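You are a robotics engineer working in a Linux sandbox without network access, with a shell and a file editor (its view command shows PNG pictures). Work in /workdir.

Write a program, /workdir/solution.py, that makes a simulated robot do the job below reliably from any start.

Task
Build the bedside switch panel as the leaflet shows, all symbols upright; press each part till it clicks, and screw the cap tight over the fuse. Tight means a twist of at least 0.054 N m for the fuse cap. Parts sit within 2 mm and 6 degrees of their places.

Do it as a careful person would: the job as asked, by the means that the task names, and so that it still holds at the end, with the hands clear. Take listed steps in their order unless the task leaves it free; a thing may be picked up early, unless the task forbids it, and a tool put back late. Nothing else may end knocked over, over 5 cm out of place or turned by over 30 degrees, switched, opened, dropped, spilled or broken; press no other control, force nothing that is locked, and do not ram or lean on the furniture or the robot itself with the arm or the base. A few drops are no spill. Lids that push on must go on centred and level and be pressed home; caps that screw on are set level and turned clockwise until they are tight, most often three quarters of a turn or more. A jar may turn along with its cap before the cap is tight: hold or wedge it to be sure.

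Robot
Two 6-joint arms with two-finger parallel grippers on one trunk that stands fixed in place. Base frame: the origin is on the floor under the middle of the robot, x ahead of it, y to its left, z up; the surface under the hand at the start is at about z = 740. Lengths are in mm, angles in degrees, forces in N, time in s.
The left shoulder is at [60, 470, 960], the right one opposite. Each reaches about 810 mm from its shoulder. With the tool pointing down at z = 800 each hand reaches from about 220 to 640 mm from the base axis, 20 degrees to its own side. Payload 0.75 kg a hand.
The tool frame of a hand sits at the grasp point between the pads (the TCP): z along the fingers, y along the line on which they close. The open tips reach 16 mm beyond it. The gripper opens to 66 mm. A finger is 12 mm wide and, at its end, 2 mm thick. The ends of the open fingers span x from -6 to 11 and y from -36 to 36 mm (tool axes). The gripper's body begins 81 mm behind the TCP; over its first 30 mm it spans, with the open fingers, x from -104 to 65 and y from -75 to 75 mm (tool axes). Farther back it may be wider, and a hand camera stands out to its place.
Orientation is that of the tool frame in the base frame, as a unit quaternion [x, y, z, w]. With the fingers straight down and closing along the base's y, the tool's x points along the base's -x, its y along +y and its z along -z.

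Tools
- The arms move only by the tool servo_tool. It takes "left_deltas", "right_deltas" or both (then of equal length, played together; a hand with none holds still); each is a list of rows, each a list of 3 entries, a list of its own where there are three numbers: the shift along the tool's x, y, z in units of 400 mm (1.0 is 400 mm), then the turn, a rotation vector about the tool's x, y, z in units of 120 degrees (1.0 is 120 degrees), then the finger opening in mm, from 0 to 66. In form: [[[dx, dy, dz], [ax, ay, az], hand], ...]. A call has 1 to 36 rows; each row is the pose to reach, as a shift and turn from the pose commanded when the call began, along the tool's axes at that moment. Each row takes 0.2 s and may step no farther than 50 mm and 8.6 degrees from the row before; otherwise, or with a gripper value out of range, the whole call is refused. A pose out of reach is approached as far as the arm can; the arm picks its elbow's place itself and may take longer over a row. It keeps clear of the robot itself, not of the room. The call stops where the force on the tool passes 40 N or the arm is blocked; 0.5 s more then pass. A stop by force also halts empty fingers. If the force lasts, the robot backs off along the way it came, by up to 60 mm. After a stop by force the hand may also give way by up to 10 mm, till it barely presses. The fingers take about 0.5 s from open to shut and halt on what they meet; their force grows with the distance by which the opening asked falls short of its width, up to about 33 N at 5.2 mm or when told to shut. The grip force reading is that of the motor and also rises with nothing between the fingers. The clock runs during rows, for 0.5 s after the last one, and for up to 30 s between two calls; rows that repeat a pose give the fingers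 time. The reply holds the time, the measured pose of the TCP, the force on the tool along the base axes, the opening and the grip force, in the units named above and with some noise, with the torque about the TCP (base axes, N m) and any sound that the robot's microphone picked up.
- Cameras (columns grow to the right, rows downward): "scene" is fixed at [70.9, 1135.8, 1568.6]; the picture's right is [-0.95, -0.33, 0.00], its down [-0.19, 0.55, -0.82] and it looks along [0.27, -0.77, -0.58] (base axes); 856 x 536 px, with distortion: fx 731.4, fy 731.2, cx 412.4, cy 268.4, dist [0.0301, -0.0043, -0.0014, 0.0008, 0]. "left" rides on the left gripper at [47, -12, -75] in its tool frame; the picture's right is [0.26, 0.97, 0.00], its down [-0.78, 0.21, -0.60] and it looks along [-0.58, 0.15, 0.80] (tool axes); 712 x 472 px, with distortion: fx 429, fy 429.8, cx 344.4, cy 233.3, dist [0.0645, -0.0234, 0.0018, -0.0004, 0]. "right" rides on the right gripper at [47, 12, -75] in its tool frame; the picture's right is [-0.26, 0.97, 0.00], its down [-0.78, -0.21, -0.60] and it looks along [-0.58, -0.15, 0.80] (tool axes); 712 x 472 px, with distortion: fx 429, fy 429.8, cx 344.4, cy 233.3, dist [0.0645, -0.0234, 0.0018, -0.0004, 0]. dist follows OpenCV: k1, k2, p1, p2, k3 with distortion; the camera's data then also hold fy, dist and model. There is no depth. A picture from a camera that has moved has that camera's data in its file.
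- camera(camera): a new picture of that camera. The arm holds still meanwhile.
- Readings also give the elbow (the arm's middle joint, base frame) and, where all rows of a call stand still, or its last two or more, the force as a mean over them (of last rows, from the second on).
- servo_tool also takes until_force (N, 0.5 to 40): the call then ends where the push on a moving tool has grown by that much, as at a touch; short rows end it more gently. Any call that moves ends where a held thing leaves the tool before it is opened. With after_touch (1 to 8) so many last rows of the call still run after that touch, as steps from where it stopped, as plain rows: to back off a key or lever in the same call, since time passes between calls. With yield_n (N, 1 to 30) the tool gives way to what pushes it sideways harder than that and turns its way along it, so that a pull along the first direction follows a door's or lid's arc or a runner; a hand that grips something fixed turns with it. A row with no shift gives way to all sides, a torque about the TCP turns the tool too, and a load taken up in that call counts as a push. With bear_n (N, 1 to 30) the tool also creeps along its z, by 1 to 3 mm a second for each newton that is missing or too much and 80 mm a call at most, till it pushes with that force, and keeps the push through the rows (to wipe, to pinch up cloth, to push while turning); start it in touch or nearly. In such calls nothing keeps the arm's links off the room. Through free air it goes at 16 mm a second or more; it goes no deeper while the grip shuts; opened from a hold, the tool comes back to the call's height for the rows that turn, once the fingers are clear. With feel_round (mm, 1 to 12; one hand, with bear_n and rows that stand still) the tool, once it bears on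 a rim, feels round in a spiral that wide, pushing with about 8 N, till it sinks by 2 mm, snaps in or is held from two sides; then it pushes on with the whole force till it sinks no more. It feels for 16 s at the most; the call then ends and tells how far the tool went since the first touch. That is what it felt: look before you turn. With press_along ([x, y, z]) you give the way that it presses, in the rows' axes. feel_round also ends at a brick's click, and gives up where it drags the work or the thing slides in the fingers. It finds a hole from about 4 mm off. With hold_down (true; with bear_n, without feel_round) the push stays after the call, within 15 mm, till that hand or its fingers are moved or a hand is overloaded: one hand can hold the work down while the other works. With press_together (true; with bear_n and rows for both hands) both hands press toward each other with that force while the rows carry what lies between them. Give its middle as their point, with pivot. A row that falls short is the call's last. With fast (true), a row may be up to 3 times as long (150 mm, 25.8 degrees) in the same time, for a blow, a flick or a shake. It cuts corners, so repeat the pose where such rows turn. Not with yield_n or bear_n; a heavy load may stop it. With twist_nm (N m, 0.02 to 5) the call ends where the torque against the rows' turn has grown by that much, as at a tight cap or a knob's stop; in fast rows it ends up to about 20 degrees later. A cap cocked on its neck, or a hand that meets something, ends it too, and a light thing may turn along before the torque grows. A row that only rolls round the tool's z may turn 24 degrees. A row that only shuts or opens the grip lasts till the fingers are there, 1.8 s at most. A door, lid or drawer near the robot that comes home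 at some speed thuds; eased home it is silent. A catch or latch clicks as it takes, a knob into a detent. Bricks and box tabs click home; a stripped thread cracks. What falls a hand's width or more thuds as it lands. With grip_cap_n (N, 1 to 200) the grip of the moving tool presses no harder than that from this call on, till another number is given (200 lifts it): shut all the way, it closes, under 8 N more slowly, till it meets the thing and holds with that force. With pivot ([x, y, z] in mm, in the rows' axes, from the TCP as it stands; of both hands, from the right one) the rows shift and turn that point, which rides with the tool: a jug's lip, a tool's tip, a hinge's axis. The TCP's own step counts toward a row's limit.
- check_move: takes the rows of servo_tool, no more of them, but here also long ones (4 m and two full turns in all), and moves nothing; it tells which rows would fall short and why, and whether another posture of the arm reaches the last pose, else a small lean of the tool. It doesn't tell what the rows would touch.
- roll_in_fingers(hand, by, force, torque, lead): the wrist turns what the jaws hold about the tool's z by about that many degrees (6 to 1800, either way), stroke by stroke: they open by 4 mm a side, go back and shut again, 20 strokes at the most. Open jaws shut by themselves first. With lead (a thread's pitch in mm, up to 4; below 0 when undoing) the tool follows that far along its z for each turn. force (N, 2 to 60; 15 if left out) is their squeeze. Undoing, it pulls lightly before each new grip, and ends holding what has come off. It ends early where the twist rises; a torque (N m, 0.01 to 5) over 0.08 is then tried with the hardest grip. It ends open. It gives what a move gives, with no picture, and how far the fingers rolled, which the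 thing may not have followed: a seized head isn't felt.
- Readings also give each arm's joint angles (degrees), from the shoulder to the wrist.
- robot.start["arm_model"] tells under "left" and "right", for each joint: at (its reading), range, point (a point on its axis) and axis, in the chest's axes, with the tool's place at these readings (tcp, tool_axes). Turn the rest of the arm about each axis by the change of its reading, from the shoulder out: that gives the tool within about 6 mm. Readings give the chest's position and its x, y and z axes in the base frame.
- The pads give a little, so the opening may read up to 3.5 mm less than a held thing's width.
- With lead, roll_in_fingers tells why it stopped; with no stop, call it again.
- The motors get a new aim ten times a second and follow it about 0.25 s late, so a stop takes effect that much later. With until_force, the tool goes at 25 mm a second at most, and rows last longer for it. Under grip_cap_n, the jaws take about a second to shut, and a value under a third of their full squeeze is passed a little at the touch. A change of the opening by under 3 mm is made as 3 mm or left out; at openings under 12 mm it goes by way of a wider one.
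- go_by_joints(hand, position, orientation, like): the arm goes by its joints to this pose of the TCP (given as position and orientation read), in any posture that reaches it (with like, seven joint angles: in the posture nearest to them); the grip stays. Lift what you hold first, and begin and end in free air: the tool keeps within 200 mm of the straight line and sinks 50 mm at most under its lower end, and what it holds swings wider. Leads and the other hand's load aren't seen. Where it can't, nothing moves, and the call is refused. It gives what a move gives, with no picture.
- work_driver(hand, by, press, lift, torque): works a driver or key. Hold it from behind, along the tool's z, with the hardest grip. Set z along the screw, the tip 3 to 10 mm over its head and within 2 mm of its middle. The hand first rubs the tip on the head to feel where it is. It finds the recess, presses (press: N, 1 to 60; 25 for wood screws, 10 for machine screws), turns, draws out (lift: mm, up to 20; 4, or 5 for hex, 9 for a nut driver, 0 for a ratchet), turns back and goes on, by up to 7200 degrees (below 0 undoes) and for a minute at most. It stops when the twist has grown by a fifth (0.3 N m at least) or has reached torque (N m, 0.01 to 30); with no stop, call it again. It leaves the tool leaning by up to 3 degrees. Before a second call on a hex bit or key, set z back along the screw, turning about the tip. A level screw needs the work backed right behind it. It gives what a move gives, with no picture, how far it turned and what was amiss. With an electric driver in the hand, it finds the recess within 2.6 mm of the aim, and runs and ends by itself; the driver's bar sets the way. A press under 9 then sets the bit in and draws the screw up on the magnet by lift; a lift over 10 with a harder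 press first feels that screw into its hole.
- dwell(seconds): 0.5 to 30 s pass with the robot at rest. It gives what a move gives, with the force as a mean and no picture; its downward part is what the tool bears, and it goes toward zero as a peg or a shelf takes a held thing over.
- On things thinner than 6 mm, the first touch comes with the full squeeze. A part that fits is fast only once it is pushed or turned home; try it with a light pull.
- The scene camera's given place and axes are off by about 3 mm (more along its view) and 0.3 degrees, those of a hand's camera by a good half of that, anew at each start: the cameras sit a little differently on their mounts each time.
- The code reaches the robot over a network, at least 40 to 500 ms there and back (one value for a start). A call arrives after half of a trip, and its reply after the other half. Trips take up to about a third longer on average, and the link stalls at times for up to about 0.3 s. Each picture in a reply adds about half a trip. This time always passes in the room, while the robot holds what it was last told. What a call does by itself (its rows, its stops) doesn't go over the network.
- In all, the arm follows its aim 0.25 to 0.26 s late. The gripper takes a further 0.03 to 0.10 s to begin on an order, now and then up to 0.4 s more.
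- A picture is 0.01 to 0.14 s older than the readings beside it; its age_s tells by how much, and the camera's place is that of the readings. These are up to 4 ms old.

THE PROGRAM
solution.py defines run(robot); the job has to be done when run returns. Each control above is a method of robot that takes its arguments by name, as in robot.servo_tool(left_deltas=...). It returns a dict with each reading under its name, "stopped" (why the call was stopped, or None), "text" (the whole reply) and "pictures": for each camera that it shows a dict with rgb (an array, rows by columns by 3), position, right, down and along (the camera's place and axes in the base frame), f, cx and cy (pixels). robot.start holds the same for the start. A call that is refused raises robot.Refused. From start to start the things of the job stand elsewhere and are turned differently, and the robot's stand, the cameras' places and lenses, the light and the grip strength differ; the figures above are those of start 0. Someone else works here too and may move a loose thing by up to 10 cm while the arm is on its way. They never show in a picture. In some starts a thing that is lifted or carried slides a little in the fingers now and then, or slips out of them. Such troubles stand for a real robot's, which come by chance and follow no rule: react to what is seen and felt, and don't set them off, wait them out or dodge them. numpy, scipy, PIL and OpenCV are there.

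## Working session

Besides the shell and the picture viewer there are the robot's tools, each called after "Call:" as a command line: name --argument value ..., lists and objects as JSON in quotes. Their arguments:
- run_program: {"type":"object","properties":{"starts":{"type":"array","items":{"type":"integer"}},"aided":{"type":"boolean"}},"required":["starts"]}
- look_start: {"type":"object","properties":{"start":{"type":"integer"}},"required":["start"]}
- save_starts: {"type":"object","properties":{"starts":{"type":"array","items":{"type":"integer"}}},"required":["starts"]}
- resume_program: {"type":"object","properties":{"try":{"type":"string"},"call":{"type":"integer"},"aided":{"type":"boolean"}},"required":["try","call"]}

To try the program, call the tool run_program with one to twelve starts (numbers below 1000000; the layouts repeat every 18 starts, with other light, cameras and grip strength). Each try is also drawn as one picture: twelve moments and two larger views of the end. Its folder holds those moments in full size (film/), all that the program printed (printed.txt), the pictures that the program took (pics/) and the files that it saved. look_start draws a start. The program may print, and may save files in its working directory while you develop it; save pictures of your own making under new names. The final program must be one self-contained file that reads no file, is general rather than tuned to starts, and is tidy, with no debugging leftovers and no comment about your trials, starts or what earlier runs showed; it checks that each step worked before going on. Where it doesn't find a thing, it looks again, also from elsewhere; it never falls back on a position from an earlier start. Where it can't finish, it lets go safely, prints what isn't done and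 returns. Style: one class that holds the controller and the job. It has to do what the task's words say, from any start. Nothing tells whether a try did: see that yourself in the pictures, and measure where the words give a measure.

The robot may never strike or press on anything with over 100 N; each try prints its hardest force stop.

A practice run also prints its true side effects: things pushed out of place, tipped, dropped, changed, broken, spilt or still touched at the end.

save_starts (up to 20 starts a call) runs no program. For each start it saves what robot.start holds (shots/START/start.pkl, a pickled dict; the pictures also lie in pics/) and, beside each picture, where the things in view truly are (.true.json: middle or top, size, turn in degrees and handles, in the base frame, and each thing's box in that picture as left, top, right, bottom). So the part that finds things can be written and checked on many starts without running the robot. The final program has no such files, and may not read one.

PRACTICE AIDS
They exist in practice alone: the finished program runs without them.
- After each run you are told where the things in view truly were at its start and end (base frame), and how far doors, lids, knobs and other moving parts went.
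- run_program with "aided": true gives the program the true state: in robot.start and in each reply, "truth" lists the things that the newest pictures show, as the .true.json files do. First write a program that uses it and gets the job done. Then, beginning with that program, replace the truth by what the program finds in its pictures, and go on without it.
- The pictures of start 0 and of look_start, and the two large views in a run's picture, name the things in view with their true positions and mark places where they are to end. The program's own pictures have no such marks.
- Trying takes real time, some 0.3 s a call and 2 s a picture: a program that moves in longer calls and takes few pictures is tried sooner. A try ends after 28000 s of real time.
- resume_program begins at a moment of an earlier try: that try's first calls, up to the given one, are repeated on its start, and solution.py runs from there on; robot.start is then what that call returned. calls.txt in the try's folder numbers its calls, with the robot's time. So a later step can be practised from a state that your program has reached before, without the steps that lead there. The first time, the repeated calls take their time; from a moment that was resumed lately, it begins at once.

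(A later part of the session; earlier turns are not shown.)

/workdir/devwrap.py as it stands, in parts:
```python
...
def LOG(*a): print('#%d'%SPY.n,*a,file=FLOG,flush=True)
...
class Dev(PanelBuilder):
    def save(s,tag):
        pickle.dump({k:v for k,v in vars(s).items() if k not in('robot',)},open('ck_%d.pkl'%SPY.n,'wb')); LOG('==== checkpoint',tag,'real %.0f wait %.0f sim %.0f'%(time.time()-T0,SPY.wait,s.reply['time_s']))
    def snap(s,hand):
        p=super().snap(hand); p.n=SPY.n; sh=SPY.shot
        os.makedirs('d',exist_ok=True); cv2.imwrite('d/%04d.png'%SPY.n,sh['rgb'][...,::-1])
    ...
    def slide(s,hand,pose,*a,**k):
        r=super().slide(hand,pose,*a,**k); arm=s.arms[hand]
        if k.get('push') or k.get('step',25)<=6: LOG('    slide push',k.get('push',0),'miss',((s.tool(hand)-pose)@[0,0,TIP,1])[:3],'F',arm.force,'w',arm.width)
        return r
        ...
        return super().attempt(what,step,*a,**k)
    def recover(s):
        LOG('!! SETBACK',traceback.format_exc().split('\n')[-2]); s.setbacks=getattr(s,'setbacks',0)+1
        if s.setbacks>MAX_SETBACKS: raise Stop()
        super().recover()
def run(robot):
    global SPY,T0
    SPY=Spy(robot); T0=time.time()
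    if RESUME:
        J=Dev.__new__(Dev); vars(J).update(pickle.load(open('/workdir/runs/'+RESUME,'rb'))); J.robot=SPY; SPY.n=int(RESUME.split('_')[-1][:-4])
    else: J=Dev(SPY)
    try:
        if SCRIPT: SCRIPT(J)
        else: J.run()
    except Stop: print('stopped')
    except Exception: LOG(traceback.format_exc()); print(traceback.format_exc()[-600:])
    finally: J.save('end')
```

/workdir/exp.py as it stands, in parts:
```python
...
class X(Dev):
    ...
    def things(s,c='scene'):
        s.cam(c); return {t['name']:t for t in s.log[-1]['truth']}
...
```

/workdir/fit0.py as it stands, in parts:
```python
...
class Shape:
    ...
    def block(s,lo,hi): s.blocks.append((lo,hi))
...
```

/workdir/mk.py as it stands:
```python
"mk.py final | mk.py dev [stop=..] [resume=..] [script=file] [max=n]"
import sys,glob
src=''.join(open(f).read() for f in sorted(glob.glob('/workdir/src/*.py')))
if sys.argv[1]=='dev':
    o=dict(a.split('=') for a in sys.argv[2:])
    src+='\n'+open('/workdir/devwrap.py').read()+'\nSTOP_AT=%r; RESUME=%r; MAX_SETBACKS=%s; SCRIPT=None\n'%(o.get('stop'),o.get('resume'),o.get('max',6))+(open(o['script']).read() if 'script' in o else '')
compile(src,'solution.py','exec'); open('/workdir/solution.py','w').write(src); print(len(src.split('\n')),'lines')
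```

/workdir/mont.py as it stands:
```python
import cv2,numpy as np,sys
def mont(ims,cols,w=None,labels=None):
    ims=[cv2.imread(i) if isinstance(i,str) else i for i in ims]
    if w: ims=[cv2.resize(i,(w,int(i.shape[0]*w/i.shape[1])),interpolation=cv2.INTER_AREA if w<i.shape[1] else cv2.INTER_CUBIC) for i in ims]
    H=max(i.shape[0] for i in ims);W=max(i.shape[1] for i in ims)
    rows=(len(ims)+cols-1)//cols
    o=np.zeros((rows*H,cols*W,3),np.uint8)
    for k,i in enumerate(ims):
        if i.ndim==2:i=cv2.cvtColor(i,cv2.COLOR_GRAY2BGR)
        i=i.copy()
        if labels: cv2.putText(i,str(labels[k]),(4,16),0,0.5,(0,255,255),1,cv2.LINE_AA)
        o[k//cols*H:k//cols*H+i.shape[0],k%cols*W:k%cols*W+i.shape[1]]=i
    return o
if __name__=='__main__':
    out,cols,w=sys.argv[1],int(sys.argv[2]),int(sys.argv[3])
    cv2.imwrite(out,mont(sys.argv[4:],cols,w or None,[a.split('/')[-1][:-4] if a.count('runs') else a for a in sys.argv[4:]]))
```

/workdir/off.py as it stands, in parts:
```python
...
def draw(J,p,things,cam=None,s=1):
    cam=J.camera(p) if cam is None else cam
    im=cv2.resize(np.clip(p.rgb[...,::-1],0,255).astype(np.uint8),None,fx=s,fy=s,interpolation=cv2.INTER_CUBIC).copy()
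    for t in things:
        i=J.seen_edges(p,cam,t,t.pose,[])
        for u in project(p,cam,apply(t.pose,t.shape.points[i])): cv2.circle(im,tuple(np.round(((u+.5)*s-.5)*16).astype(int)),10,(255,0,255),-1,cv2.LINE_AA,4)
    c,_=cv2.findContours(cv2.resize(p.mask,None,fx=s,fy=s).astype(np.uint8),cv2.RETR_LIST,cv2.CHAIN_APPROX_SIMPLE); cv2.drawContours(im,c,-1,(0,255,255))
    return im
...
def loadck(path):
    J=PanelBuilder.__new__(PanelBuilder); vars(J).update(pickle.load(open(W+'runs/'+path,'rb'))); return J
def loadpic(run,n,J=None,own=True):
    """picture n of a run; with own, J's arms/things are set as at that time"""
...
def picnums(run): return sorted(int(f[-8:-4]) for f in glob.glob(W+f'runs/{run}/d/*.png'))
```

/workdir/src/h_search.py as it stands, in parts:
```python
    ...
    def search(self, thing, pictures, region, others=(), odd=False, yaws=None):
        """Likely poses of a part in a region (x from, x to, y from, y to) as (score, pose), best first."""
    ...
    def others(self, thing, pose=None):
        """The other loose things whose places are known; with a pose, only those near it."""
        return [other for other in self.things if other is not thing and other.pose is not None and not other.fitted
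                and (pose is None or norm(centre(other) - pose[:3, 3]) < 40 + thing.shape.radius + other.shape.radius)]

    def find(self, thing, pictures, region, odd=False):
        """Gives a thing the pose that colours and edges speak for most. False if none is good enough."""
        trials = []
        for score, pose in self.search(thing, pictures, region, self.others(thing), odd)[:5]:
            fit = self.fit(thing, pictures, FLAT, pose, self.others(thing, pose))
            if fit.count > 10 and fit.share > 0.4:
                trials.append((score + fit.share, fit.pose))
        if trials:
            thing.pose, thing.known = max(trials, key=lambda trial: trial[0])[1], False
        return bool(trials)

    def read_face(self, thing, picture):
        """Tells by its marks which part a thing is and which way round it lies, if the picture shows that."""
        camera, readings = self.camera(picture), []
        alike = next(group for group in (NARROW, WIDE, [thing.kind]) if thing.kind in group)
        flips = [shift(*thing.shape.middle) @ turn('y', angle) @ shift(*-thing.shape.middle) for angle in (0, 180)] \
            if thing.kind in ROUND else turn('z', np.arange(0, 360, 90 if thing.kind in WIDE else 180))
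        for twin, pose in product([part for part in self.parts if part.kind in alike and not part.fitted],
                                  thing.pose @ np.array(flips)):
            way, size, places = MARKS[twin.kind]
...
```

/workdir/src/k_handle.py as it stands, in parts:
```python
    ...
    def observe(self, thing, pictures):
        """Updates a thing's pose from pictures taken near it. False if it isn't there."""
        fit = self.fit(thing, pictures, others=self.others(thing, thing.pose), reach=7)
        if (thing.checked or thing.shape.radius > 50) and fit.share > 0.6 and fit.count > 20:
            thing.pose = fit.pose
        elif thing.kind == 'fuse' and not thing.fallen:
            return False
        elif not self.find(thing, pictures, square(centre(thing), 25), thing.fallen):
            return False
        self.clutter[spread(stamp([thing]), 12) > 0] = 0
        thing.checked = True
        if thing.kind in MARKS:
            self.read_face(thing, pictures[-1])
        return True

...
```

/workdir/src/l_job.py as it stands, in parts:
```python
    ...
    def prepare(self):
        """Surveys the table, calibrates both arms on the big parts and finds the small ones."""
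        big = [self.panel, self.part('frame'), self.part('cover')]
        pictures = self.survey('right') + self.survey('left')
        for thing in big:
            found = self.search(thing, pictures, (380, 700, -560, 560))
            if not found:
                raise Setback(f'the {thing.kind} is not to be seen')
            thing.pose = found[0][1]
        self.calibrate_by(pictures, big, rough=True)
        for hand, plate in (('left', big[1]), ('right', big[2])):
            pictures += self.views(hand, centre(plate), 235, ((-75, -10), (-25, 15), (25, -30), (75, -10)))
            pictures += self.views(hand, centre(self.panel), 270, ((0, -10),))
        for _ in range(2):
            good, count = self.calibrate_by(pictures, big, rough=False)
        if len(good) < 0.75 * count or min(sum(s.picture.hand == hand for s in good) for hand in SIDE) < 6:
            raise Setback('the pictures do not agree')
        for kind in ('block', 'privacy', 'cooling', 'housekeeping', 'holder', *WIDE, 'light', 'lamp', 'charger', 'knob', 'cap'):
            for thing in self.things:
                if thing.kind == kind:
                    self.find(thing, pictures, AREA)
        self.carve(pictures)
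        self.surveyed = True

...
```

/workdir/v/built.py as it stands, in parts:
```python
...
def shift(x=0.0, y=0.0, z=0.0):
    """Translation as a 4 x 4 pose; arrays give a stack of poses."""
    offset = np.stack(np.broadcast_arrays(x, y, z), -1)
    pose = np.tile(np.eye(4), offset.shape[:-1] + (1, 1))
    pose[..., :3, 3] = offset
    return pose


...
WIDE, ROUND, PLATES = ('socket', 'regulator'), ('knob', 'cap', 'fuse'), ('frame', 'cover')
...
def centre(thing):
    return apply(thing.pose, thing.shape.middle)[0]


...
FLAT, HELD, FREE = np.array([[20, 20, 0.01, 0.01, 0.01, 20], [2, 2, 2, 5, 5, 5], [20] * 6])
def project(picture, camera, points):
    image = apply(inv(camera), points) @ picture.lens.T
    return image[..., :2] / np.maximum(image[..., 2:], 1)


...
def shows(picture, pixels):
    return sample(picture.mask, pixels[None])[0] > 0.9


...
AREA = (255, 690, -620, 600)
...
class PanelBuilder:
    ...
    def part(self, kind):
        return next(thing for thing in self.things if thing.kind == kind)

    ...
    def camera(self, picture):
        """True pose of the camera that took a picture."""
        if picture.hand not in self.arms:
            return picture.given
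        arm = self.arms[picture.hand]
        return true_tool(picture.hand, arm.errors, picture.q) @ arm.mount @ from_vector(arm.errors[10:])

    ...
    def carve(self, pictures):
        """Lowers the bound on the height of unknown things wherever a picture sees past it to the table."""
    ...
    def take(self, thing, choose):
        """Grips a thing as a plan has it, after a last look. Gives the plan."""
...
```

View /workdir/v/m.png

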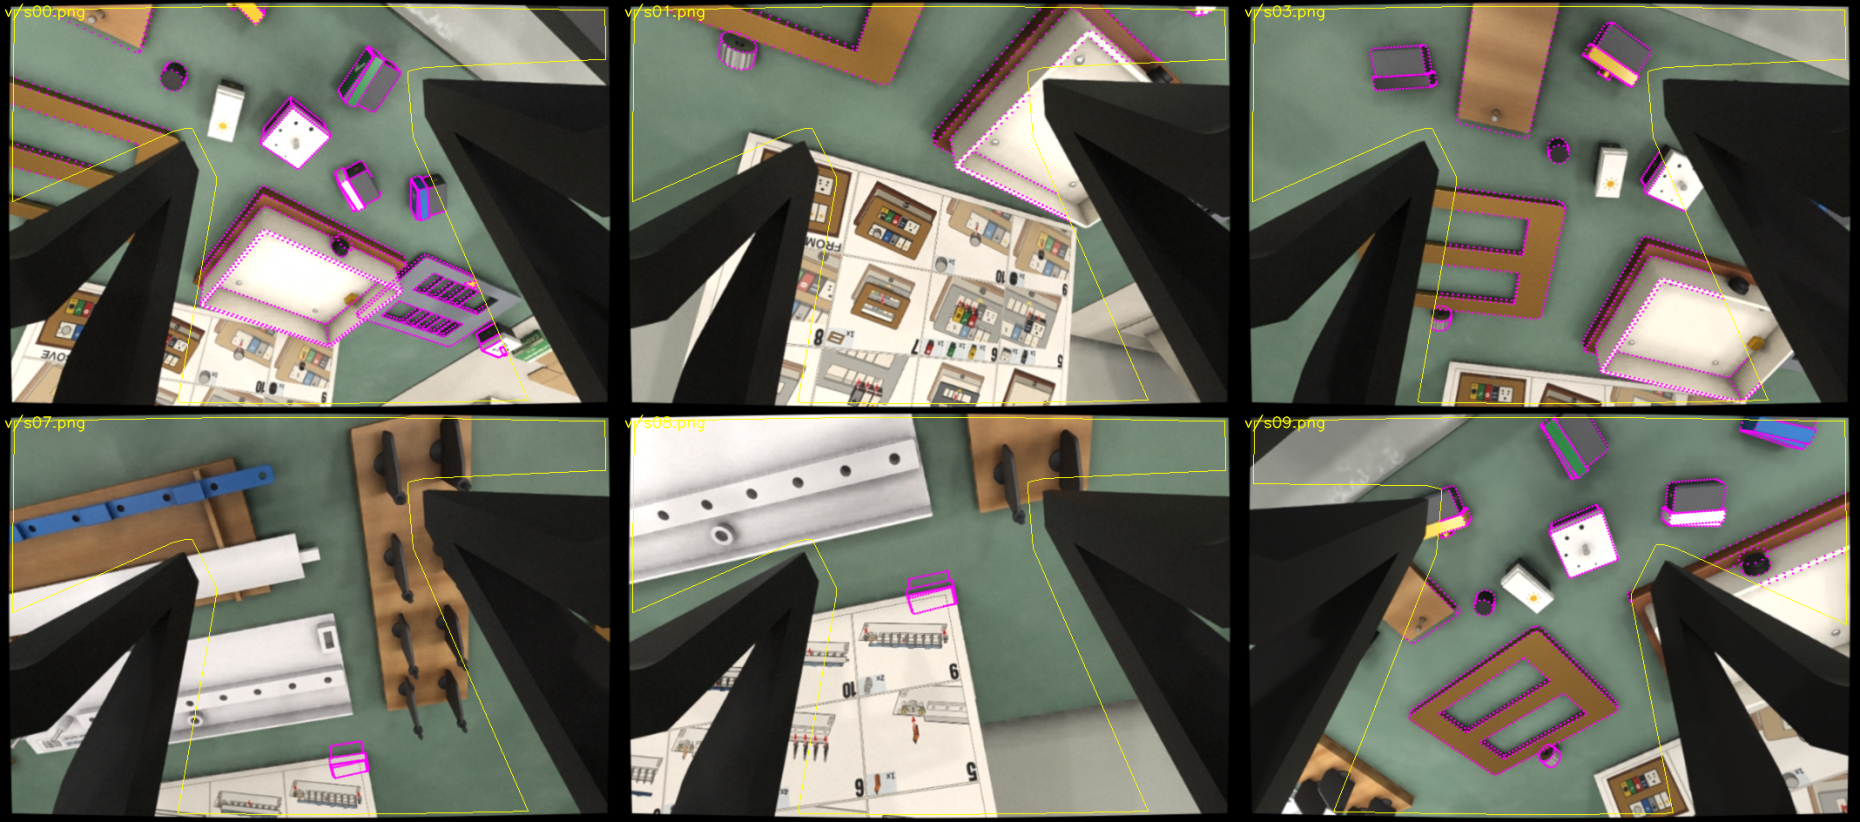

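```bash
cd /workdir && python3 - <<'E'
import re
p='src/h_search.py'; s=open(p).read()
s=s.replace("""self.others(thing), odd)[:5]:
            fit = self.fit(thing, pictures, FLAT, pose, self.others(thing, pose))
            if fit.count > 10 and fit.share > 0.4:
                trials.append((score + fit.share, fit.pose))
""","""self.others(thing), odd)[:12]:
            if trials and max(merit for merit, _ in trials) > score + 1.7:
                break
            fit = self.fit(thing, pictures, FLAT, pose, self.others(thing, pose))
            if fit.count > 10 and fit.share > 0.45:
                trials.append((score + 2 * fit.share, fit.pose))
""")
open(p,'w').write(s)
E
cat > t.py <<'E'
from off import *
run='012_start10'
J=loadck(run+'/ck_59.pkl')
ps=[loadpic(run,n,J,False)[1] for n in picnums(run)]
t=J.parts[2]; t0=time.time(); print(J.find(t,ps,AREA),t.pose[:3,3],time.time()-t0)
f=J.part('fuse')
for y in (-44,44):
    pose=J.block.pose@shift(0,y,4)
    r=J.fit(f,ps,FLAT*[.05,.05,1,1,1,.001],pose,[J.block],reach=3); print(y,r.share,r.count,(inv(J.block.pose)@r.pose)[:3,3])
f.pose=J.block.pose@shift(0,-44,4)
ims=[]
for p in ps:
    u=project(p,J.camera(p),centre(f)[None])
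    if shows(p,u)[0]:
        x,y=u[0].astype(int); im=draw(J,p,[],s=4); ims.append(im[max(0,4*y-160):4*y+160,max(0,4*x-160):4*x+160])
for i,im in enumerate(ims): cv2.imwrite('v/s%02d.png'%i,im)
print(len(ims))
E
rm v/s*.png; python3 t.py; python3 mont.py v/m.png 5 300 v/s0*.png
```

```text
True [370.4  -18.73 740.  ] 3.320585012435913
-44 0.4154641 118 [ -0.25 -44.27   4.  ]
44 0.048657697 35 [-0.1  43.84  4.  ]
4
```

View /workdir/v/m.png

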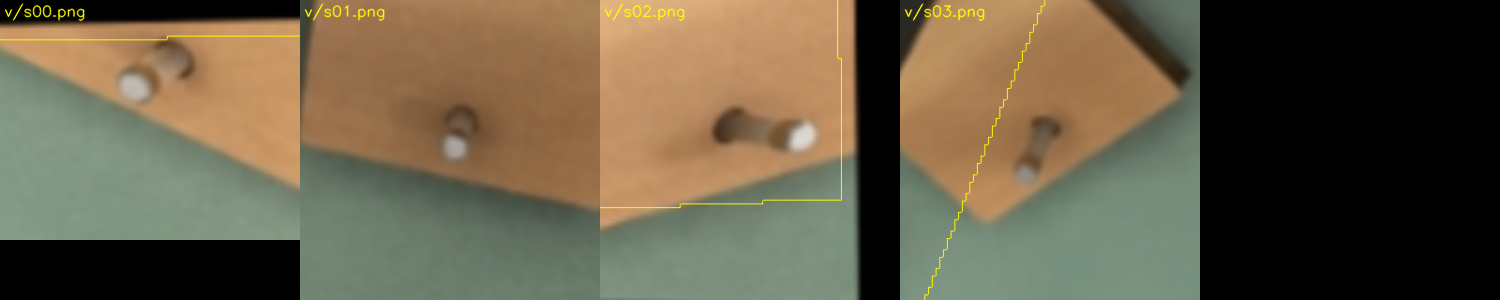

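```bash
cd /workdir && python3 - <<'E'
p='src/h_search.py'; s=open(p).read()
s=s.replace("""        trials = []
        for score, pose in self.search(""","""        if thing.kind == 'fuse' and not thing.fallen:
            return self.find(self.block, pictures, np.add(region, (-50, 50, -50, 50))) and self.find_fuse(pictures)
        trials = []
        for score, pose in self.search(""")
s=s.replace("""    def read_face(self""","""    def find_fuse(self, pictures):
        \"\"\"Tells at which end of its block the fuse stands.\"\"\"
        fuse = self.part('fuse')
        fit = max((self.fit(fuse, pictures, FLAT * [0.03, 0.03, 1, 1, 1, 0.001], self.block.pose @ shift(0, y, 4),
                            [self.block], reach=3) for y in (-44, 44)), key=lambda fit: fit.share * (fit.count > 10))
        if fit.share > 0.22:
            fuse.pose = fit.pose
        return fit.share > 0.22

    def read_face(self""")
s=s.replace("""        return [other for other in self.things if other is not thing and other.pose is not None and not other.fitted
""","""        return [other for other in self.things if other is not thing and other.pose is not None and not other.fitted
                and (thing is not self.block or other.kind != 'fuse')
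""")
open(p,'w').write(s)
p='src/k_handle.py'; s=open(p).read()
s=s.replace("""        fit = self.fit(thing, pictures, others=self.others(thing, thing.pose), reach=7)
        if (thing.checked or thing.shape.radius > 50) and fit.share > 0.6 and fit.count > 20:
            thing.pose = fit.pose
        elif thing.kind == 'fuse' and not thing.fallen:
            return False
""","""        if thing.kind == 'fuse' and not thing.fallen:
            return self.observe(self.block, pictures) and self.find_fuse(pictures)
        fit = self.fit(thing, pictures, others=self.others(thing, thing.pose), reach=7)
        if (thing.checked or thing.shape.radius > 50) and fit.share > 0.6 and fit.count > 20:
            thing.pose = fit.pose
""")
open(p,'w').write(s)
p='src/l_job.py'; s=open(p).read()
s=s.replace("for kind in ('block', 'privacy',","for kind in ('fuse', 'privacy',")
open(p,'w').write(s)
E
python3 mk.py dev stop=light max=3
```

```text
1450 lines
```

Call:
run_program --starts '[10]' --aided true

```text
start 10: the program ran to its end; ended at 315 s after 172 calls; force stops 0; side effects: sp light1 is still touched; sp light1 does not stay where it was left; picture: runs/013_start10/film.png
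truly, at the start (base frame, mm): switch panel base middle [526.0, 156.0, 766.0], turned -92.0 degrees; fuse middle [352.0, -134.0, 756.0], turned -86.0 degrees; grid frame middle [496.0, 383.0, 745.0], turned -88.0 degrees; light switch middle [380.0, 134.0, 751.0], turned 153.0 degrees; light switch middle [370.0, -22.0, 757.0], turned -76.0 degrees; lamp switch middle [332.0, 425.0, 751.0], turned 168.0 degrees; cooling switch middle [351.0, 211.0, 751.0], turned 138.0 degrees; fan regulator middle [359.0, 42.0, 761.0], turned 173.0 degrees; socket module middle [507.0, 531.0, 755.0], turned -2.0 degrees; charger module middle [339.0, -216.0, 751.0], turned -159.0 degrees; privacy switch middle [290.0, 509.0, 751.0], turned 48.0 degrees; housekeeping switch middle [286.0, 72.0, 751.0], turned 96.0 degrees; fuse holder middle [278.0, -53.0, 751.0], turned 166.0 degrees; fuse cap middle [369.0, -71.0, 749.0], turned 9.0 degrees; cover plate middle [515.0, -134.0, 745.0], turned -82.0 degrees; regulator knob middle [608.0, -135.0, 751.0], turned 82.0 degrees
truly, at the end (base frame, mm): switch panel base middle [526.0, 156.0, 766.0], turned -92.0 degrees; fuse middle [352.0, -134.0, 756.0], turned -86.0 degrees; grid frame middle [496.0, 383.0, 745.0], turned -88.0 degrees; light switch middle [299.0, 275.0, 751.0], turned 60.0 degrees; light switch middle [292.0, -68.0, 778.0], turned -81.0 degrees; lamp switch middle [332.0, 425.0, 751.0], turned 168.0 degrees; cooling switch middle [359.0, 304.0, 751.0], turned 79.0 degrees; fan regulator middle [300.0, 351.0, 761.0], turned 99.0 degrees; socket module middle [527.0, 530.0, 756.0], turned 21.0 degrees; privacy switch middle [290.0, 509.0, 751.0], turned 48.0 degrees; housekeeping switch middle [375.0, 364.0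, 751.0], turned -140.0 degrees; fuse holder middle [398.0, -205.0, 758.0], turned -81.0 degrees; fuse cap middle [369.0, -71.0, 749.0], turned 9.0 degrees; cover plate middle [515.0, -134.0, 745.0], turned -82.0 degrees; regulator knob middle [608.0, -135.0, 751.0], turned 82.0 degrees; fuse block middle [308.0, -137.0, 745.0], turned -86.0 degrees
^^
  File "solution.py", line 1401, in snap
    pickle.dump(dict(hand=hand,shot={k:v for k,v in sh.items() if k!='rgb'},arms=copy.deepcopy({h:Record(**{k:(v if k!='held' else v and s.things.index(v)) for k,v in vars(a).items()}) for h,a in s.arms.items()}),things=[small(t) for t in s.things],truth=SPY.truth),open('d/%04d.pkl'%SPY.n,'wb'))
                                                                                                                                         ~~~~~~~~~~~~~~^^^
ValueError: The truth value of an array with more than one element is ambiguous. Use a.any() or a.all()
```

```bash
cd /workdir && cut -c1-230 runs/013_start10/log.txt | head -120
```

```text
#0 ==== checkpoint survey real 0 wait 0 sim 0
#38 calibrate 11 of 14 ['[524.0 159.9 0.0] y-91.5 t0.0', '[491.5 387.0 0.0] y-88.1 t0.0', '[515.7 -131.2 0.0] y99.0 t0.0']
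#59 calibrate 28 of 29 ['[524.7 162.5 0.0] y-91.2 t0.0', '[491.5 389.2 0.0] y-87.8 t0.0', '[517.4 -128.8 0.0] y99.2 t0.0']
#59 calibrate 29 of 29 ['[524.5 162.3 0.0] y-91.2 t0.0', '[491.3 389.0 0.0] y-87.8 t0.0', '[517.3 -129.0 0.0] y99.3 t0.0']
#59   find block True [310.2 -135.2 0.0] y95.0 t0.0
#59   find fuse True [354.0 -131.5 4.0] y95.0 t0.0
#59   find privacy True [296.1 526.6 9.5] y48.6 t86.0
#59   find cooling True [336.0 226.8 9.5] y138.8 t86.0
#59   find housekeeping True [282.4 92.1 9.5] y96.7 t86.0
#59   find holder True [261.2 -46.7 9.5] y167.2 t86.0
#59   find socket True [358.2 44.9 -0.0] y-7.0 t0.0
#59   find regulator True [500.8 536.6 -0.0] y-1.7 t0.0
#59   find light True [363.2 146.2 9.5] y153.9 t86.0
#59   find light True [370.6 -18.5 -0.0] y-75.3 t0.0
#59   find lamp True [310.1 433.4 9.5] y168.0 t86.0
#59   find charger True [327.2 -219.0 9.5] y-158.4 t86.0
#59   find knob True [615.5 -128.6 12.2] y4.0 t90.0
#59   find cap True [370.1 -67.8 0.0] y-2.8 t0.0
#59 ==== checkpoint base real 107 wait 58 sim 91
#59 berth [350.0 90.0 0.0] y-91.2 t0.0
#59   plan cooling left lean 0 q [43.0 30.0 110.0 -1.0 37.0 1.0] -> [358.0 327.0 9.5] y80.0 t86.0 1.0s
#62   find cooling False [336.0 226.8 9.5] y138.8 t86.0
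#62   observe cooling False 0.05/175 [336.0 226.8 9.5] y138.8 t86.0  moved 0.0 0.0 | true cooling d=[-1.0 -59.6 -0.3] y140 t86 z739.0
#68   find cooling True [333.3 289.9 9.5] y140.9 t86.0
#72   find cooling True [333.0 290.1 9.5] y140.8 t86.0
#72   observe cooling True 0.75/301 [333.0 290.1 9.5] y140.8 t86.0  moved 0.4 0.1 | true cooling d=[-3.6 4.1 -0.3] y140 t86 z739.0
#72   plan cooling left lean 0 q [36.0 25.0 120.0 -1.0 32.0 -4.0] -> [358.0 327.0 9.5] y80.0 t86.0 0.8s
#74   observe cooling True 0.84/133 [333.2 289.8 9.5] y141.0 t86.0  moved 0.3 0.2 | true cooling d=[-3.4 3.9 -0.3] y140 t86 z739.0
#74   plan cooling left lean 0 q [36.0 25.0 120.0 -1.0 32.0 -4.0] -> [358.0 327.0 9.5] y80.0 t86.0 0.8s
#77     slide push 0 miss [-0.7 -1.0 0.6] F [-0.9 0.6 2.6] w 60.0
#78     slide push 0 miss [0.7 0.5 -0.1] F [2.8 -1.5 1.2] w 60.0
#81   hold cooling w 43.8 0.76/84 [-1.5 0.3 0.9 -0.4 -2.2 0.4] | true cooling d=[-3.6 4.4 0.5] y79 t87 z762.0
#83     slide push 0 miss [0.9 -0.6 1.2] F [-1.0 2.3 9.4] w 43.8
#85   plan light left lean 0 q [47.0 39.0 90.0 -1.0 48.0 21.0] -> [303.7 295.0 9.5] y60.0 t86.0 0.5s
#87   find light True [363.2 146.3 9.5] y153.4 t86.0
#87   observe light True 0.86/133 [363.2 146.3 9.5] y153.4 t86.0  moved 0.0 0.5 | true light d=[-1.3 4.5 -0.3] y153 t86 z739.0
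#87   plan light left lean 0 q [47.0 40.0 90.0 -1.0 48.0 20.0] -> [303.7 295.0 9.5] y60.0 t86.0 0.5s
#90     slide push 0 miss [0.5 -0.1 -0.3] F [-1.4 1.5 1.9] w 59.8
#93   hold light w 43.8 0.69/86 [-0.3 0.8 1.3 -0.8 0.9 -0.3] | true light d=[-2.9 4.0 2.0] y50 t87 z759.0
#96     slide push 0 miss [0.6 -1.3 1.8] F [-2.5 2.9 14.9] w 43.8
#98   plan housekeeping left lean 0 q [62.0 39.0 91.0 -1.0 47.0 -21.0] -> [356.7 358.9 9.5] y-140.0 t86.0 0.7s
#100   find housekeeping True [282.4 92.6 9.5] y96.5 t86.0
#100   observe housekeeping True 0.23/177 [282.4 92.6 9.5] y96.5 t86.0  moved 0.5 0.3 | true housekeeping d=[-1.7 3.4 -0.3] y96 t86 z739.0
#100   plan housekeeping left lean 0 q [62.0 39.0 91.0 -1.0 47.0 -22.0] -> [356.7 358.9 9.5] y-140.0 t86.0 0.7s
#103     slide push 0 miss [-0.1 0.3 -2.0] F [-1.9 5.2 2.5] w 59.8
#104     slide push 0 miss [-0.4 0.9 -2.0] F [0.6 -0.5 -4.9] w 59.8
#105     slide push 0 miss [-0.3 0.3 -0.4] F [2.0 -3.9 -4.2] w 59.8
#108   hold housekeeping w 43.8 0.83/84 [1.0 -0.3 3.2 -0.7 1.7 -0.4] | true housekeeping d=[-3.6 4.8 0.8] y-149 t86 z762.0
#110     slide push 0 miss [1.1 -1.4 1.2] F [1.4 0.2 3.6] w 43.8
#112   plan holder right lean 40 q [47.0 57.0 66.0 32.0 85.0 50.0] -> [400.0 -200.0 0.0] y-80.0 t0.0 0.7s
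#115   find holder True [259.9 -46.4 9.5] y167.4 t86.0
#115   observe holder True 0.87/122 [259.9 -46.4 9.5] y167.4 t86.0 known moved 1.3 0.2 | true holder d=[-0.6 2.7 -0.3] y166 t86 z739.0
#115   plan holder right lean 40 q [47.0 57.0 66.0 32.0 85.0 50.0] -> [400.0 -200.0 0.0] y-80.0 t0.0 0.8s
#117     slide push 0 miss [2.4 -1.3 0.4] F [-1.4 -1.5 3.5] w 60.0
#118     slide push 0 miss [0.4 0.2 -0.1] F [1.7 1.7 -1.8] w 60.0
#121   hold holder w 43.8 0.95/82 [-0.0 -0.3 0.9 0.6 0.1 -0.0] | true holder d=[3.2 4.5 1.5] y-81 t1 z758.0
#124     slide push 0 miss [1.4 -0.2 1.7] F [-5.5 -3.1 8.3] w 43.8
#126   plan socket left lean 10 q [54.0 42.0 82.0 8.0 46.0 131.0] -> [295.0 355.0 0.0] y-80.0 t0.0 0.7s
#129   find socket True [357.9 45.7 0.0] y-6.9 t0.0
#129   observe socket True 0.99/92 [500.8 536.6 -0.0] y-1.7 t0.0  moved 511.9 5.2 | true socket d=[-6.2 5.6 0.4] y-2 t0 z740.0
#129   plan socket left lean 0 q [-7.0 33.0 98.0 -1.0 46.0 -100.0] -> [520.0 535.0 0.0] y20.0 t0.0 0.7s
#131   find socket True [501.3 537.2 -0.0] y-1.9 t0.0
#131   observe socket True 0.83/116 [501.3 537.2 -0.0] y-1.9 t0.0 known moved 0.8 0.2 | true socket d=[-5.7 6.2 0.4] y-2 t0 z740.0
#131   plan socket left lean 0 q [-7.0 33.0 98.0 -1.0 46.0 -100.0] -> [520.0 535.0 0.0] y20.0 t0.0 0.8s
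#134     slide push 0 miss [-1.2 -0.4 -0.3] F [1.7 0.0 1.6] w 59.8
#135     slide push 0 miss [-1.2 -0.4 -0.6] F [-4.4 -1.5 0.2] w 59.8
#136     slide push 0 miss [-0.5 0.5 -0.2] F [-3.2 -0.7 -0.5] w 59.8
#139   hold socket w 43.4 0.87/87 [0.1 -0.0 0.9 0.1 0.2 -0.0] | true socket d=[-5.7 6.5 -0.6] y20 t0 z763.0
#142     slide push 0 miss [1.6 0.1 2.0] F [0.1 -0.2 1.2] w 43.4
#144   plan regulator left lean 10 q [54.0 41.0 83.0 8.0 46.0 131.0] -> [295.0 355.0 0.0] y100.0 t0.0 0.6s
#146   observe regulator True 0.92/119 [357.8 45.6 0.0] y172.9 t0.0 known moved 0.1 0.1 | true regulator d=[-1.2 3.6 0.0] y173 t0 z740.0
#146   plan regulator left lean 10 q [54.0 41.0 83.0 8.0 46.0 130.0] -> [295.0 355.0 0.0] y100.0 t0.0 0.5s
#149     slide push 0 miss [1.9 0.3 -0.4] F [-3.6 6.1 2.4] w 60.0
#150     slide push 0 miss [0.5 -1.1 0.5] F [5.8 -7.9 -4.2] w 60.0
#151     slide push 0 miss [1.0 0.4 0.2] F [1.2 -2.2 -0.4] w 60.0
#154   hold regulator w 43.4 0.84/91 [-0.7 0.0 0.8 1.0 0.1 0.0] | true regulator d=[-4.3 4.2 0.8] y99 t1 z761.0
#157     slide push 0 miss [0.7 -0.0 0.3] F [-2.2 -0.3 5.2] w 43.4
#159   plan light right lean 20 q [61.0 44.0 80.0 -23.0 47.0 63.0] -> [295.0 -65.0 0.0] y-100.0 t0.0 0.8s
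#162   find light True [369.9 -23.6 0.0] y105.1 t0.0
#162   observe light True 0.74/183 [369.9 -23.6 0.0] y-74.9 t0.0 known moved 5.1 0.4 | true light d=[0.9 3.4 -0.6] y-76 t0 z740.0
#162   plan light right lean 0 q [55.0 52.0 61.0 -2.0 70.0 -137.0] -> [295.0 -65.0 0.0] y-80.0 t0.0 0.8s
#164   observe light True 0.73/162 [370.2 -23.9 0.0] y-74.7 t0.0 known moved 0.5 0.2 | true light d=[1.2 3.1 -0.6] y-76 t0 z740.0
#164   plan light right lean 0 q [55.0 52.0 61.0 -2.0 70.0 -137.0] -> [295.0 -65.0 0.0] y-80.0 t0.0 0.6s
#167     slide push 0 miss [1.6 0.0 0.8] F [0.6 2.0 3.1] w 36.8
#168     slide push 0 miss [1.1 -0.2 0.5] F [-0.7 -0.7 0.9] w 36.8
#169     slide push 0 miss [0.2 -0.4 1.5] F [-6.4 -9.6 1.2] w 36.8
#172 Traceback (most recent call last):
  File "solution.py", line 1444, in run
    else: J.run()
          ~~~~~^^
  File "solution.py", line 1362, in run
    ready = ready and (self.moored or self.attempt('base', self.bring_base))
                                      ~~~~~~~~~~~~^^^^^^^^^^^^^^^^^^^^^^^^^
  File "solution.py", line 1431, in attempt
    return super().attempt(what,step,*a,**k)
           ~~~~~~~~~~~~~~~^^^^^^^^^^^^^^^^^^
  File "solution.py", line 1347, in attempt
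    step(*arguments)
    ~~~~^^^^^^^^^^^^
  File "solution.py", line 1225, in bring_base
    self.set_aside(max(blocking, key=lambda thing: abs(centre(thing)[1])))
    ~~~~~~~~~~~~~~^^^^^^^^^^^^^^^^^^^^^^^^^^^^^^^^^^^^^^^^^^^^^^^^^^^^^^^^
  File "solution.py", line 1207, in set_aside
    self.put(plan.hand, plan.spot)
    ~~~~~~~~^^^^^^^^^^^^^^^^^^^^^^
  File "solution.py", line 1197, in put
    self.check_hold(hand)
    ~~~~~~~~~~~~~~~^^^^^^
  File "solution.py", line 1421, in check_hold
    a=s.arms[hand]; g=a.grip; p=super().check_hold(hand); LOG('  hold',a.held.kind,'w',a.width,'%.2f/%d'%(s.lastfit.share,s.lastfit.count),to_vector(inv(g)@a.grip),s.tr(a.held)); return p
                                ~~~~~~~~~~~~~~~~~~^^^^^^
  File "solution.py", line 1179, in check_hold
    arm, picture = self.arms[hand], self.snap(hand)
                                    ~~~~~~~~~^^^^^^
  File "solution.py", line 1401, in snap
    pickle.dump(dict(hand=hand,shot={k:v for k,v in sh.items() if k!='rgb'},arms=copy.deepcopy({h:Record(**{k:(v if k!='held' else v and s.things.index(v)) for k,v in vars(a).items()}) for h,a in s.arms.items()}),things=[small(t) 
                                                                                                                                         ~~~~~~~~~~~~~~^^^
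ValueError: The truth value of an array with more than one element is ambiguous. Use a.any() or a.all()

#172 ==== checkpoint end real 253 wait 186 sim 314
```

View /workdir/runs/013_start10/film.png

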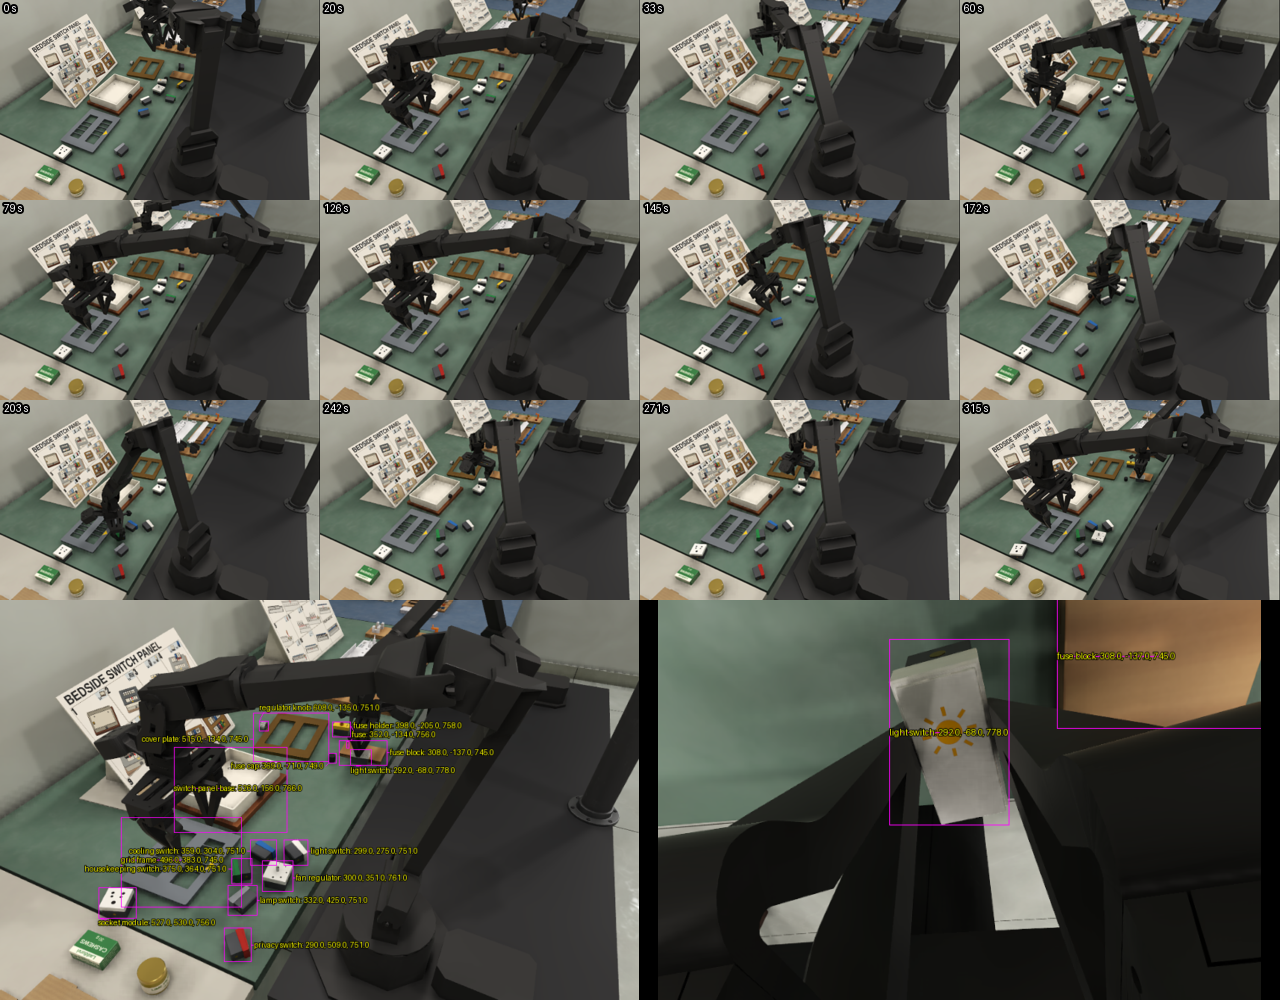

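```bash
cd /workdir && python3 - <<'E'
p='devwrap.py'; s=open(p).read()
s=s.replace("v and s.things.index(v)","v and [t is v for t in s.things].index(True)")
s=s.replace("""    def recover(s):""","""    def take(s,t,choose):
        s.save('take '+t.kind); return super().take(t,choose)
    def recover(s):""")
s=s.replace("def save(s,tag):\n","def save(s,tag):\n        if getattr(s,'saved',None)==SPY.n and tag!='end': return\n        s.saved=SPY.n\n")
s=s.replace("LOG('==== checkpoint',tag,'real %.0f wait %.0f sim %.0f'%(time.time()-T0,SPY.wait,s.reply['time_s']))","LOG('====',tag,'real %.0f sim %.0f'%(time.time()-T0,s.reply['time_s']))")
s=s.replace("if k.get('push') or k.get('step',25)<=6: LOG(","if k.get('push',0)>1 or k.get('step',25)<=3: LOG(")
s=s.replace("print(traceback.format_exc()[-600:])","print('CRASH',traceback.format_exc()[-200:])")
open(p,'w').write(s)
p='src/l_job.py'; s=open(p).read()
s=s.replace("""        self.carve(pictures)
""","""        for thing, picture in product(self.parts, pictures):
            if thing.kind in WIDE and thing.pose is not None and not thing.known:
                self.read_face(thing, picture)
        for thing in self.parts:
            thing.known = thing.checked = False
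        self.carve(pictures)
""")
open(p,'w').write(s)
E
python3 mk.py dev stop=light max=3 resume=013_start10/ck_59.pkl
```

```text
1459 lines
```

Call:
resume_program --try "013_start10" --call 59 --aided true

```text
start 10: the program ran to its end; ended at 339 s after 146 calls; force stops 0; side effects: none; picture: runs/014_start10/film.png
truly, at the start (base frame, mm): switch panel base middle [526.0, 156.0, 766.0], turned -92.0 degrees; fuse middle [352.0, -134.0, 756.0], turned -86.0 degrees; grid frame middle [496.0, 383.0, 745.0], turned -88.0 degrees; light switch middle [380.0, 134.0, 751.0], turned 153.0 degrees; light switch middle [370.0, -22.0, 757.0], turned -76.0 degrees; lamp switch middle [332.0, 425.0, 751.0], turned 168.0 degrees; cooling switch middle [351.0, 211.0, 751.0], turned 138.0 degrees; fan regulator middle [359.0, 42.0, 761.0], turned 173.0 degrees; socket module middle [507.0, 531.0, 755.0], turned -2.0 degrees; charger module middle [339.0, -216.0, 751.0], turned -159.0 degrees; privacy switch middle [290.0, 509.0, 751.0], turned 48.0 degrees; housekeeping switch middle [286.0, 72.0, 751.0], turned 96.0 degrees; fuse holder middle [278.0, -53.0, 751.0], turned 166.0 degrees; fuse cap middle [369.0, -71.0, 749.0], turned 9.0 degrees; cover plate middle [515.0, -134.0, 745.0], turned -82.0 degrees; regulator knob middle [608.0, -135.0, 751.0], turned 82.0 degrees
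truly, at the end (base frame, mm): switch panel base middle [357.0, 95.0, 766.0], turned -90.0 degrees; fuse middle [352.0, -134.0, 756.0], turned -86.0 degrees; grid frame middle [357.0, 95.0, 793.0], turned -90.0 degrees; light switch middle [298.0, 276.0, 751.0], turned 60.0 degrees; light switch middle [294.0, -68.0, 758.0], turned -100.0 degrees; lamp switch middle [332.0, 425.0, 751.0], turned 168.0 degrees; cooling switch middle [359.0, 305.0, 751.0], turned 80.0 degrees; fan regulator middle [298.0, 351.0, 761.0], turned 99.0 degrees; socket module middle [526.0, 529.0, 756.0], turned 19.0 degrees; charger module middle [339.0, -216.0, 751.0], turned -159.0 degrees; privacy switch middle [290.0, 509.0, 751.0], turned 48.0 degrees; housekeeping switch middle [375.0, 365.0, 751.0], turned -140.0 degrees; fuse holder middle [397.0, -204.0, 758.0], turned -81.0 degrees; fuse cap middle [369.0, -71.0, 749.0], turned 9.0 degrees; cover plate middle [515.0, -134.0, 745.0], turned -82.0 degrees; regulator knob middle [608.0, -135.0, 751.0], turned 82.0 degrees
stopped
```

```bash
cd /workdir && awk -F'[# ]' '$2>=158' runs/014_start10/log.txt | cut -c1-200
```

```text
#158 ==== take light real 121 sim 263
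#158   plan light right lean 20 q [61.0 44.0 80.0 -23.0 47.0 63.0] -> [295.0 -65.0 0.0] y-100.0 t0.0 0.7s
#161   find light True [371.1 -18.0 0.0] y104.5 t0.0
#161   observe light True 0.73/168 [371.1 -18.0 0.0] y-75.5 t0.0 known moved 0.7 0.2 | true light d=[1.1 4.0 -0.6] y-76 t0 z740.0
#161   plan light right lean 20 q [61.0 44.0 79.0 -23.0 48.0 63.0] -> [295.0 -65.0 0.0] y-100.0 t0.0 0.7s
#168   hold light w 20.9 0.80/71 [-0.5 -0.7 1.0 -0.1 0.5 -0.7] | true light d=[0.7 2.7 1.8] y-101 t0 z764.0
#170     slide push 0 miss [-0.8 0.4 1.2] F [-1.6 2.8 11.5] w 20.9
#172 ==== take base real 138 sim 286
#175   observe base True 0.88/226 [524.3 161.8 -0.0] y-91.3 t0.0  moved 0.5 0.1 | true base d=[-2.2 5.8 -0.0] y-92 t0 z740.0
#188   find base True [356.2 99.0 0.0] y-88.9 t0.0
#188   observe base True 0.84/510 [356.2 99.0 0.0] y-88.9 t0.0  moved 10.9 2.3 | true base d=[-1.3 4.0 0.0] y-90 t0 z740.0
#188 ==== frame real 159 sim 315
#188   plan frame left lean 0 q [11.0 35.0 100.0 -1.0 42.0 -77.0] -> None 0.0s
#190   observe frame True 0.90/299 [491.4 389.1 0.0] y-87.8 t0.0  moved 0.1 0.0 | true frame d=[-4.6 6.1 3.0] y-88 t0 z740.0
#190   plan frame left lean 0 q [11.0 35.0 100.0 -1.0 42.0 -77.0] -> None 0.0s
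#197   hold frame w 28.3 0.89/109 [-0.1 0.6 0.5 -0.1 0.1 -0.0] | true frame d=[-1.2 4.5 4.7] y-90 t1 z806.0
#197   aim 0.57/25 panel moved [-0.9 -1.1 0.0 0.0 0.0 -0.8] | true base d=[-2.5 4.9 0.0] y-90 t0 z740.0
#200     slide push 0 miss [0.6 -0.4 1.2] F [-3.4 4.7 5.6] w 28.3
#201     slide push 6 miss [0.7 -0.7 2.9] F [-2.1 2.0 19.5] w 28.3
#202     heard: snap
#202     slide push 14 miss [0.7 -0.4 1.8] F [-1.1 0.3 24.1] w 28.3
#205 ==== light real 177 sim 339
#205 ==== end real 177 sim 339
```

```bash
cd /workdir && head -3 runs/014_start10/calls.txt; tail -2 runs/014_start10/calls.txt; python3 mk.py dev stop=cover max=3 resume=014_start10/ck_205.pkl
```

```text
1 3.1 s servo_tool
2 5.2 s servo_tool
3 5.4 s camera
204 338.0 s servo_tool
205 339.3 s servo_tool
1459 lines
```

Call:
resume_program --try "014_start10" --call 205 --aided true

```text
start 10: the program ran to its end; ended at 839 s after 347 calls; force stops 4, the hardest at 41 N; side effects: none; picture: runs/015_start10/film.png
truly, at the start (base frame, mm): switch panel base middle [526.0, 156.0, 766.0], turned -92.0 degrees; fuse middle [352.0, -134.0, 756.0], turned -86.0 degrees; grid frame middle [496.0, 383.0, 745.0], turned -88.0 degrees; light switch middle [380.0, 134.0, 751.0], turned 153.0 degrees; light switch middle [370.0, -22.0, 757.0], turned -76.0 degrees; lamp switch middle [332.0, 425.0, 751.0], turned 168.0 degrees; cooling switch middle [351.0, 211.0, 751.0], turned 138.0 degrees; fan regulator middle [359.0, 42.0, 761.0], turned 173.0 degrees; socket module middle [507.0, 531.0, 755.0], turned -2.0 degrees; charger module middle [339.0, -216.0, 751.0], turned -159.0 degrees; privacy switch middle [290.0, 509.0, 751.0], turned 48.0 degrees; housekeeping switch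 middle [286.0, 72.0, 751.0], turned 96.0 degrees; fuse holder middle [278.0, -53.0, 751.0], turned 166.0 degrees; fuse cap middle [369.0, -71.0, 749.0], turned 9.0 degrees; cover plate middle [515.0, -134.0, 745.0], turned -82.0 degrees; regulator knob middle [608.0, -135.0, 751.0], turned 82.0 degrees
truly, at the end (base frame, mm): switch panel base middle [356.0, 95.0, 766.0], turned -89.0 degrees; fuse middle [352.0, -134.0, 756.0], turned -86.0 degrees; grid frame middle [356.0, 95.0, 793.0], turned -89.0 degrees; light switch middle [388.0, 157.0, 809.0], turned -100.0 degrees; light switch middle [420.0, 87.0, 816.0], turned -56.0 degrees; lamp switch middle [390.0, 119.0, 809.0], turned -81.0 degrees; cooling switch middle [359.0, 305.0, 751.0], turned 80.0 degrees; fan regulator middle [298.0, 351.0, 761.0], turned 99.0 degrees; socket module middle [526.0, 529.0, 756.0], turned 19.0 degrees; charger module middle [339.0, -216.0, 751.0], turned -159.0 degrees; privacy switch middle [290.0, 509.0, 751.0], turned 48.0 degrees; housekeeping switch middle [375.0, 365.0, 751.0], turned -140.0 degrees; fuse holder middle [397.0, -204.0, 758.0], turned -81.0 degrees; fuse cap middle [369.0, -71.0, 749.0], turned 9.0 degrees; cover plate middle [515.0, -134.0, 745.0], turned -82.0 degrees; regulator knob middle [608.0, -135.0, 751.0], turned 82.0 degrees
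lamp: the panel has moved
lamp: it is nowhere to be seen
lamp: it is nowhere to be seen
lamp: it is nowhere to be seen
stopped
```

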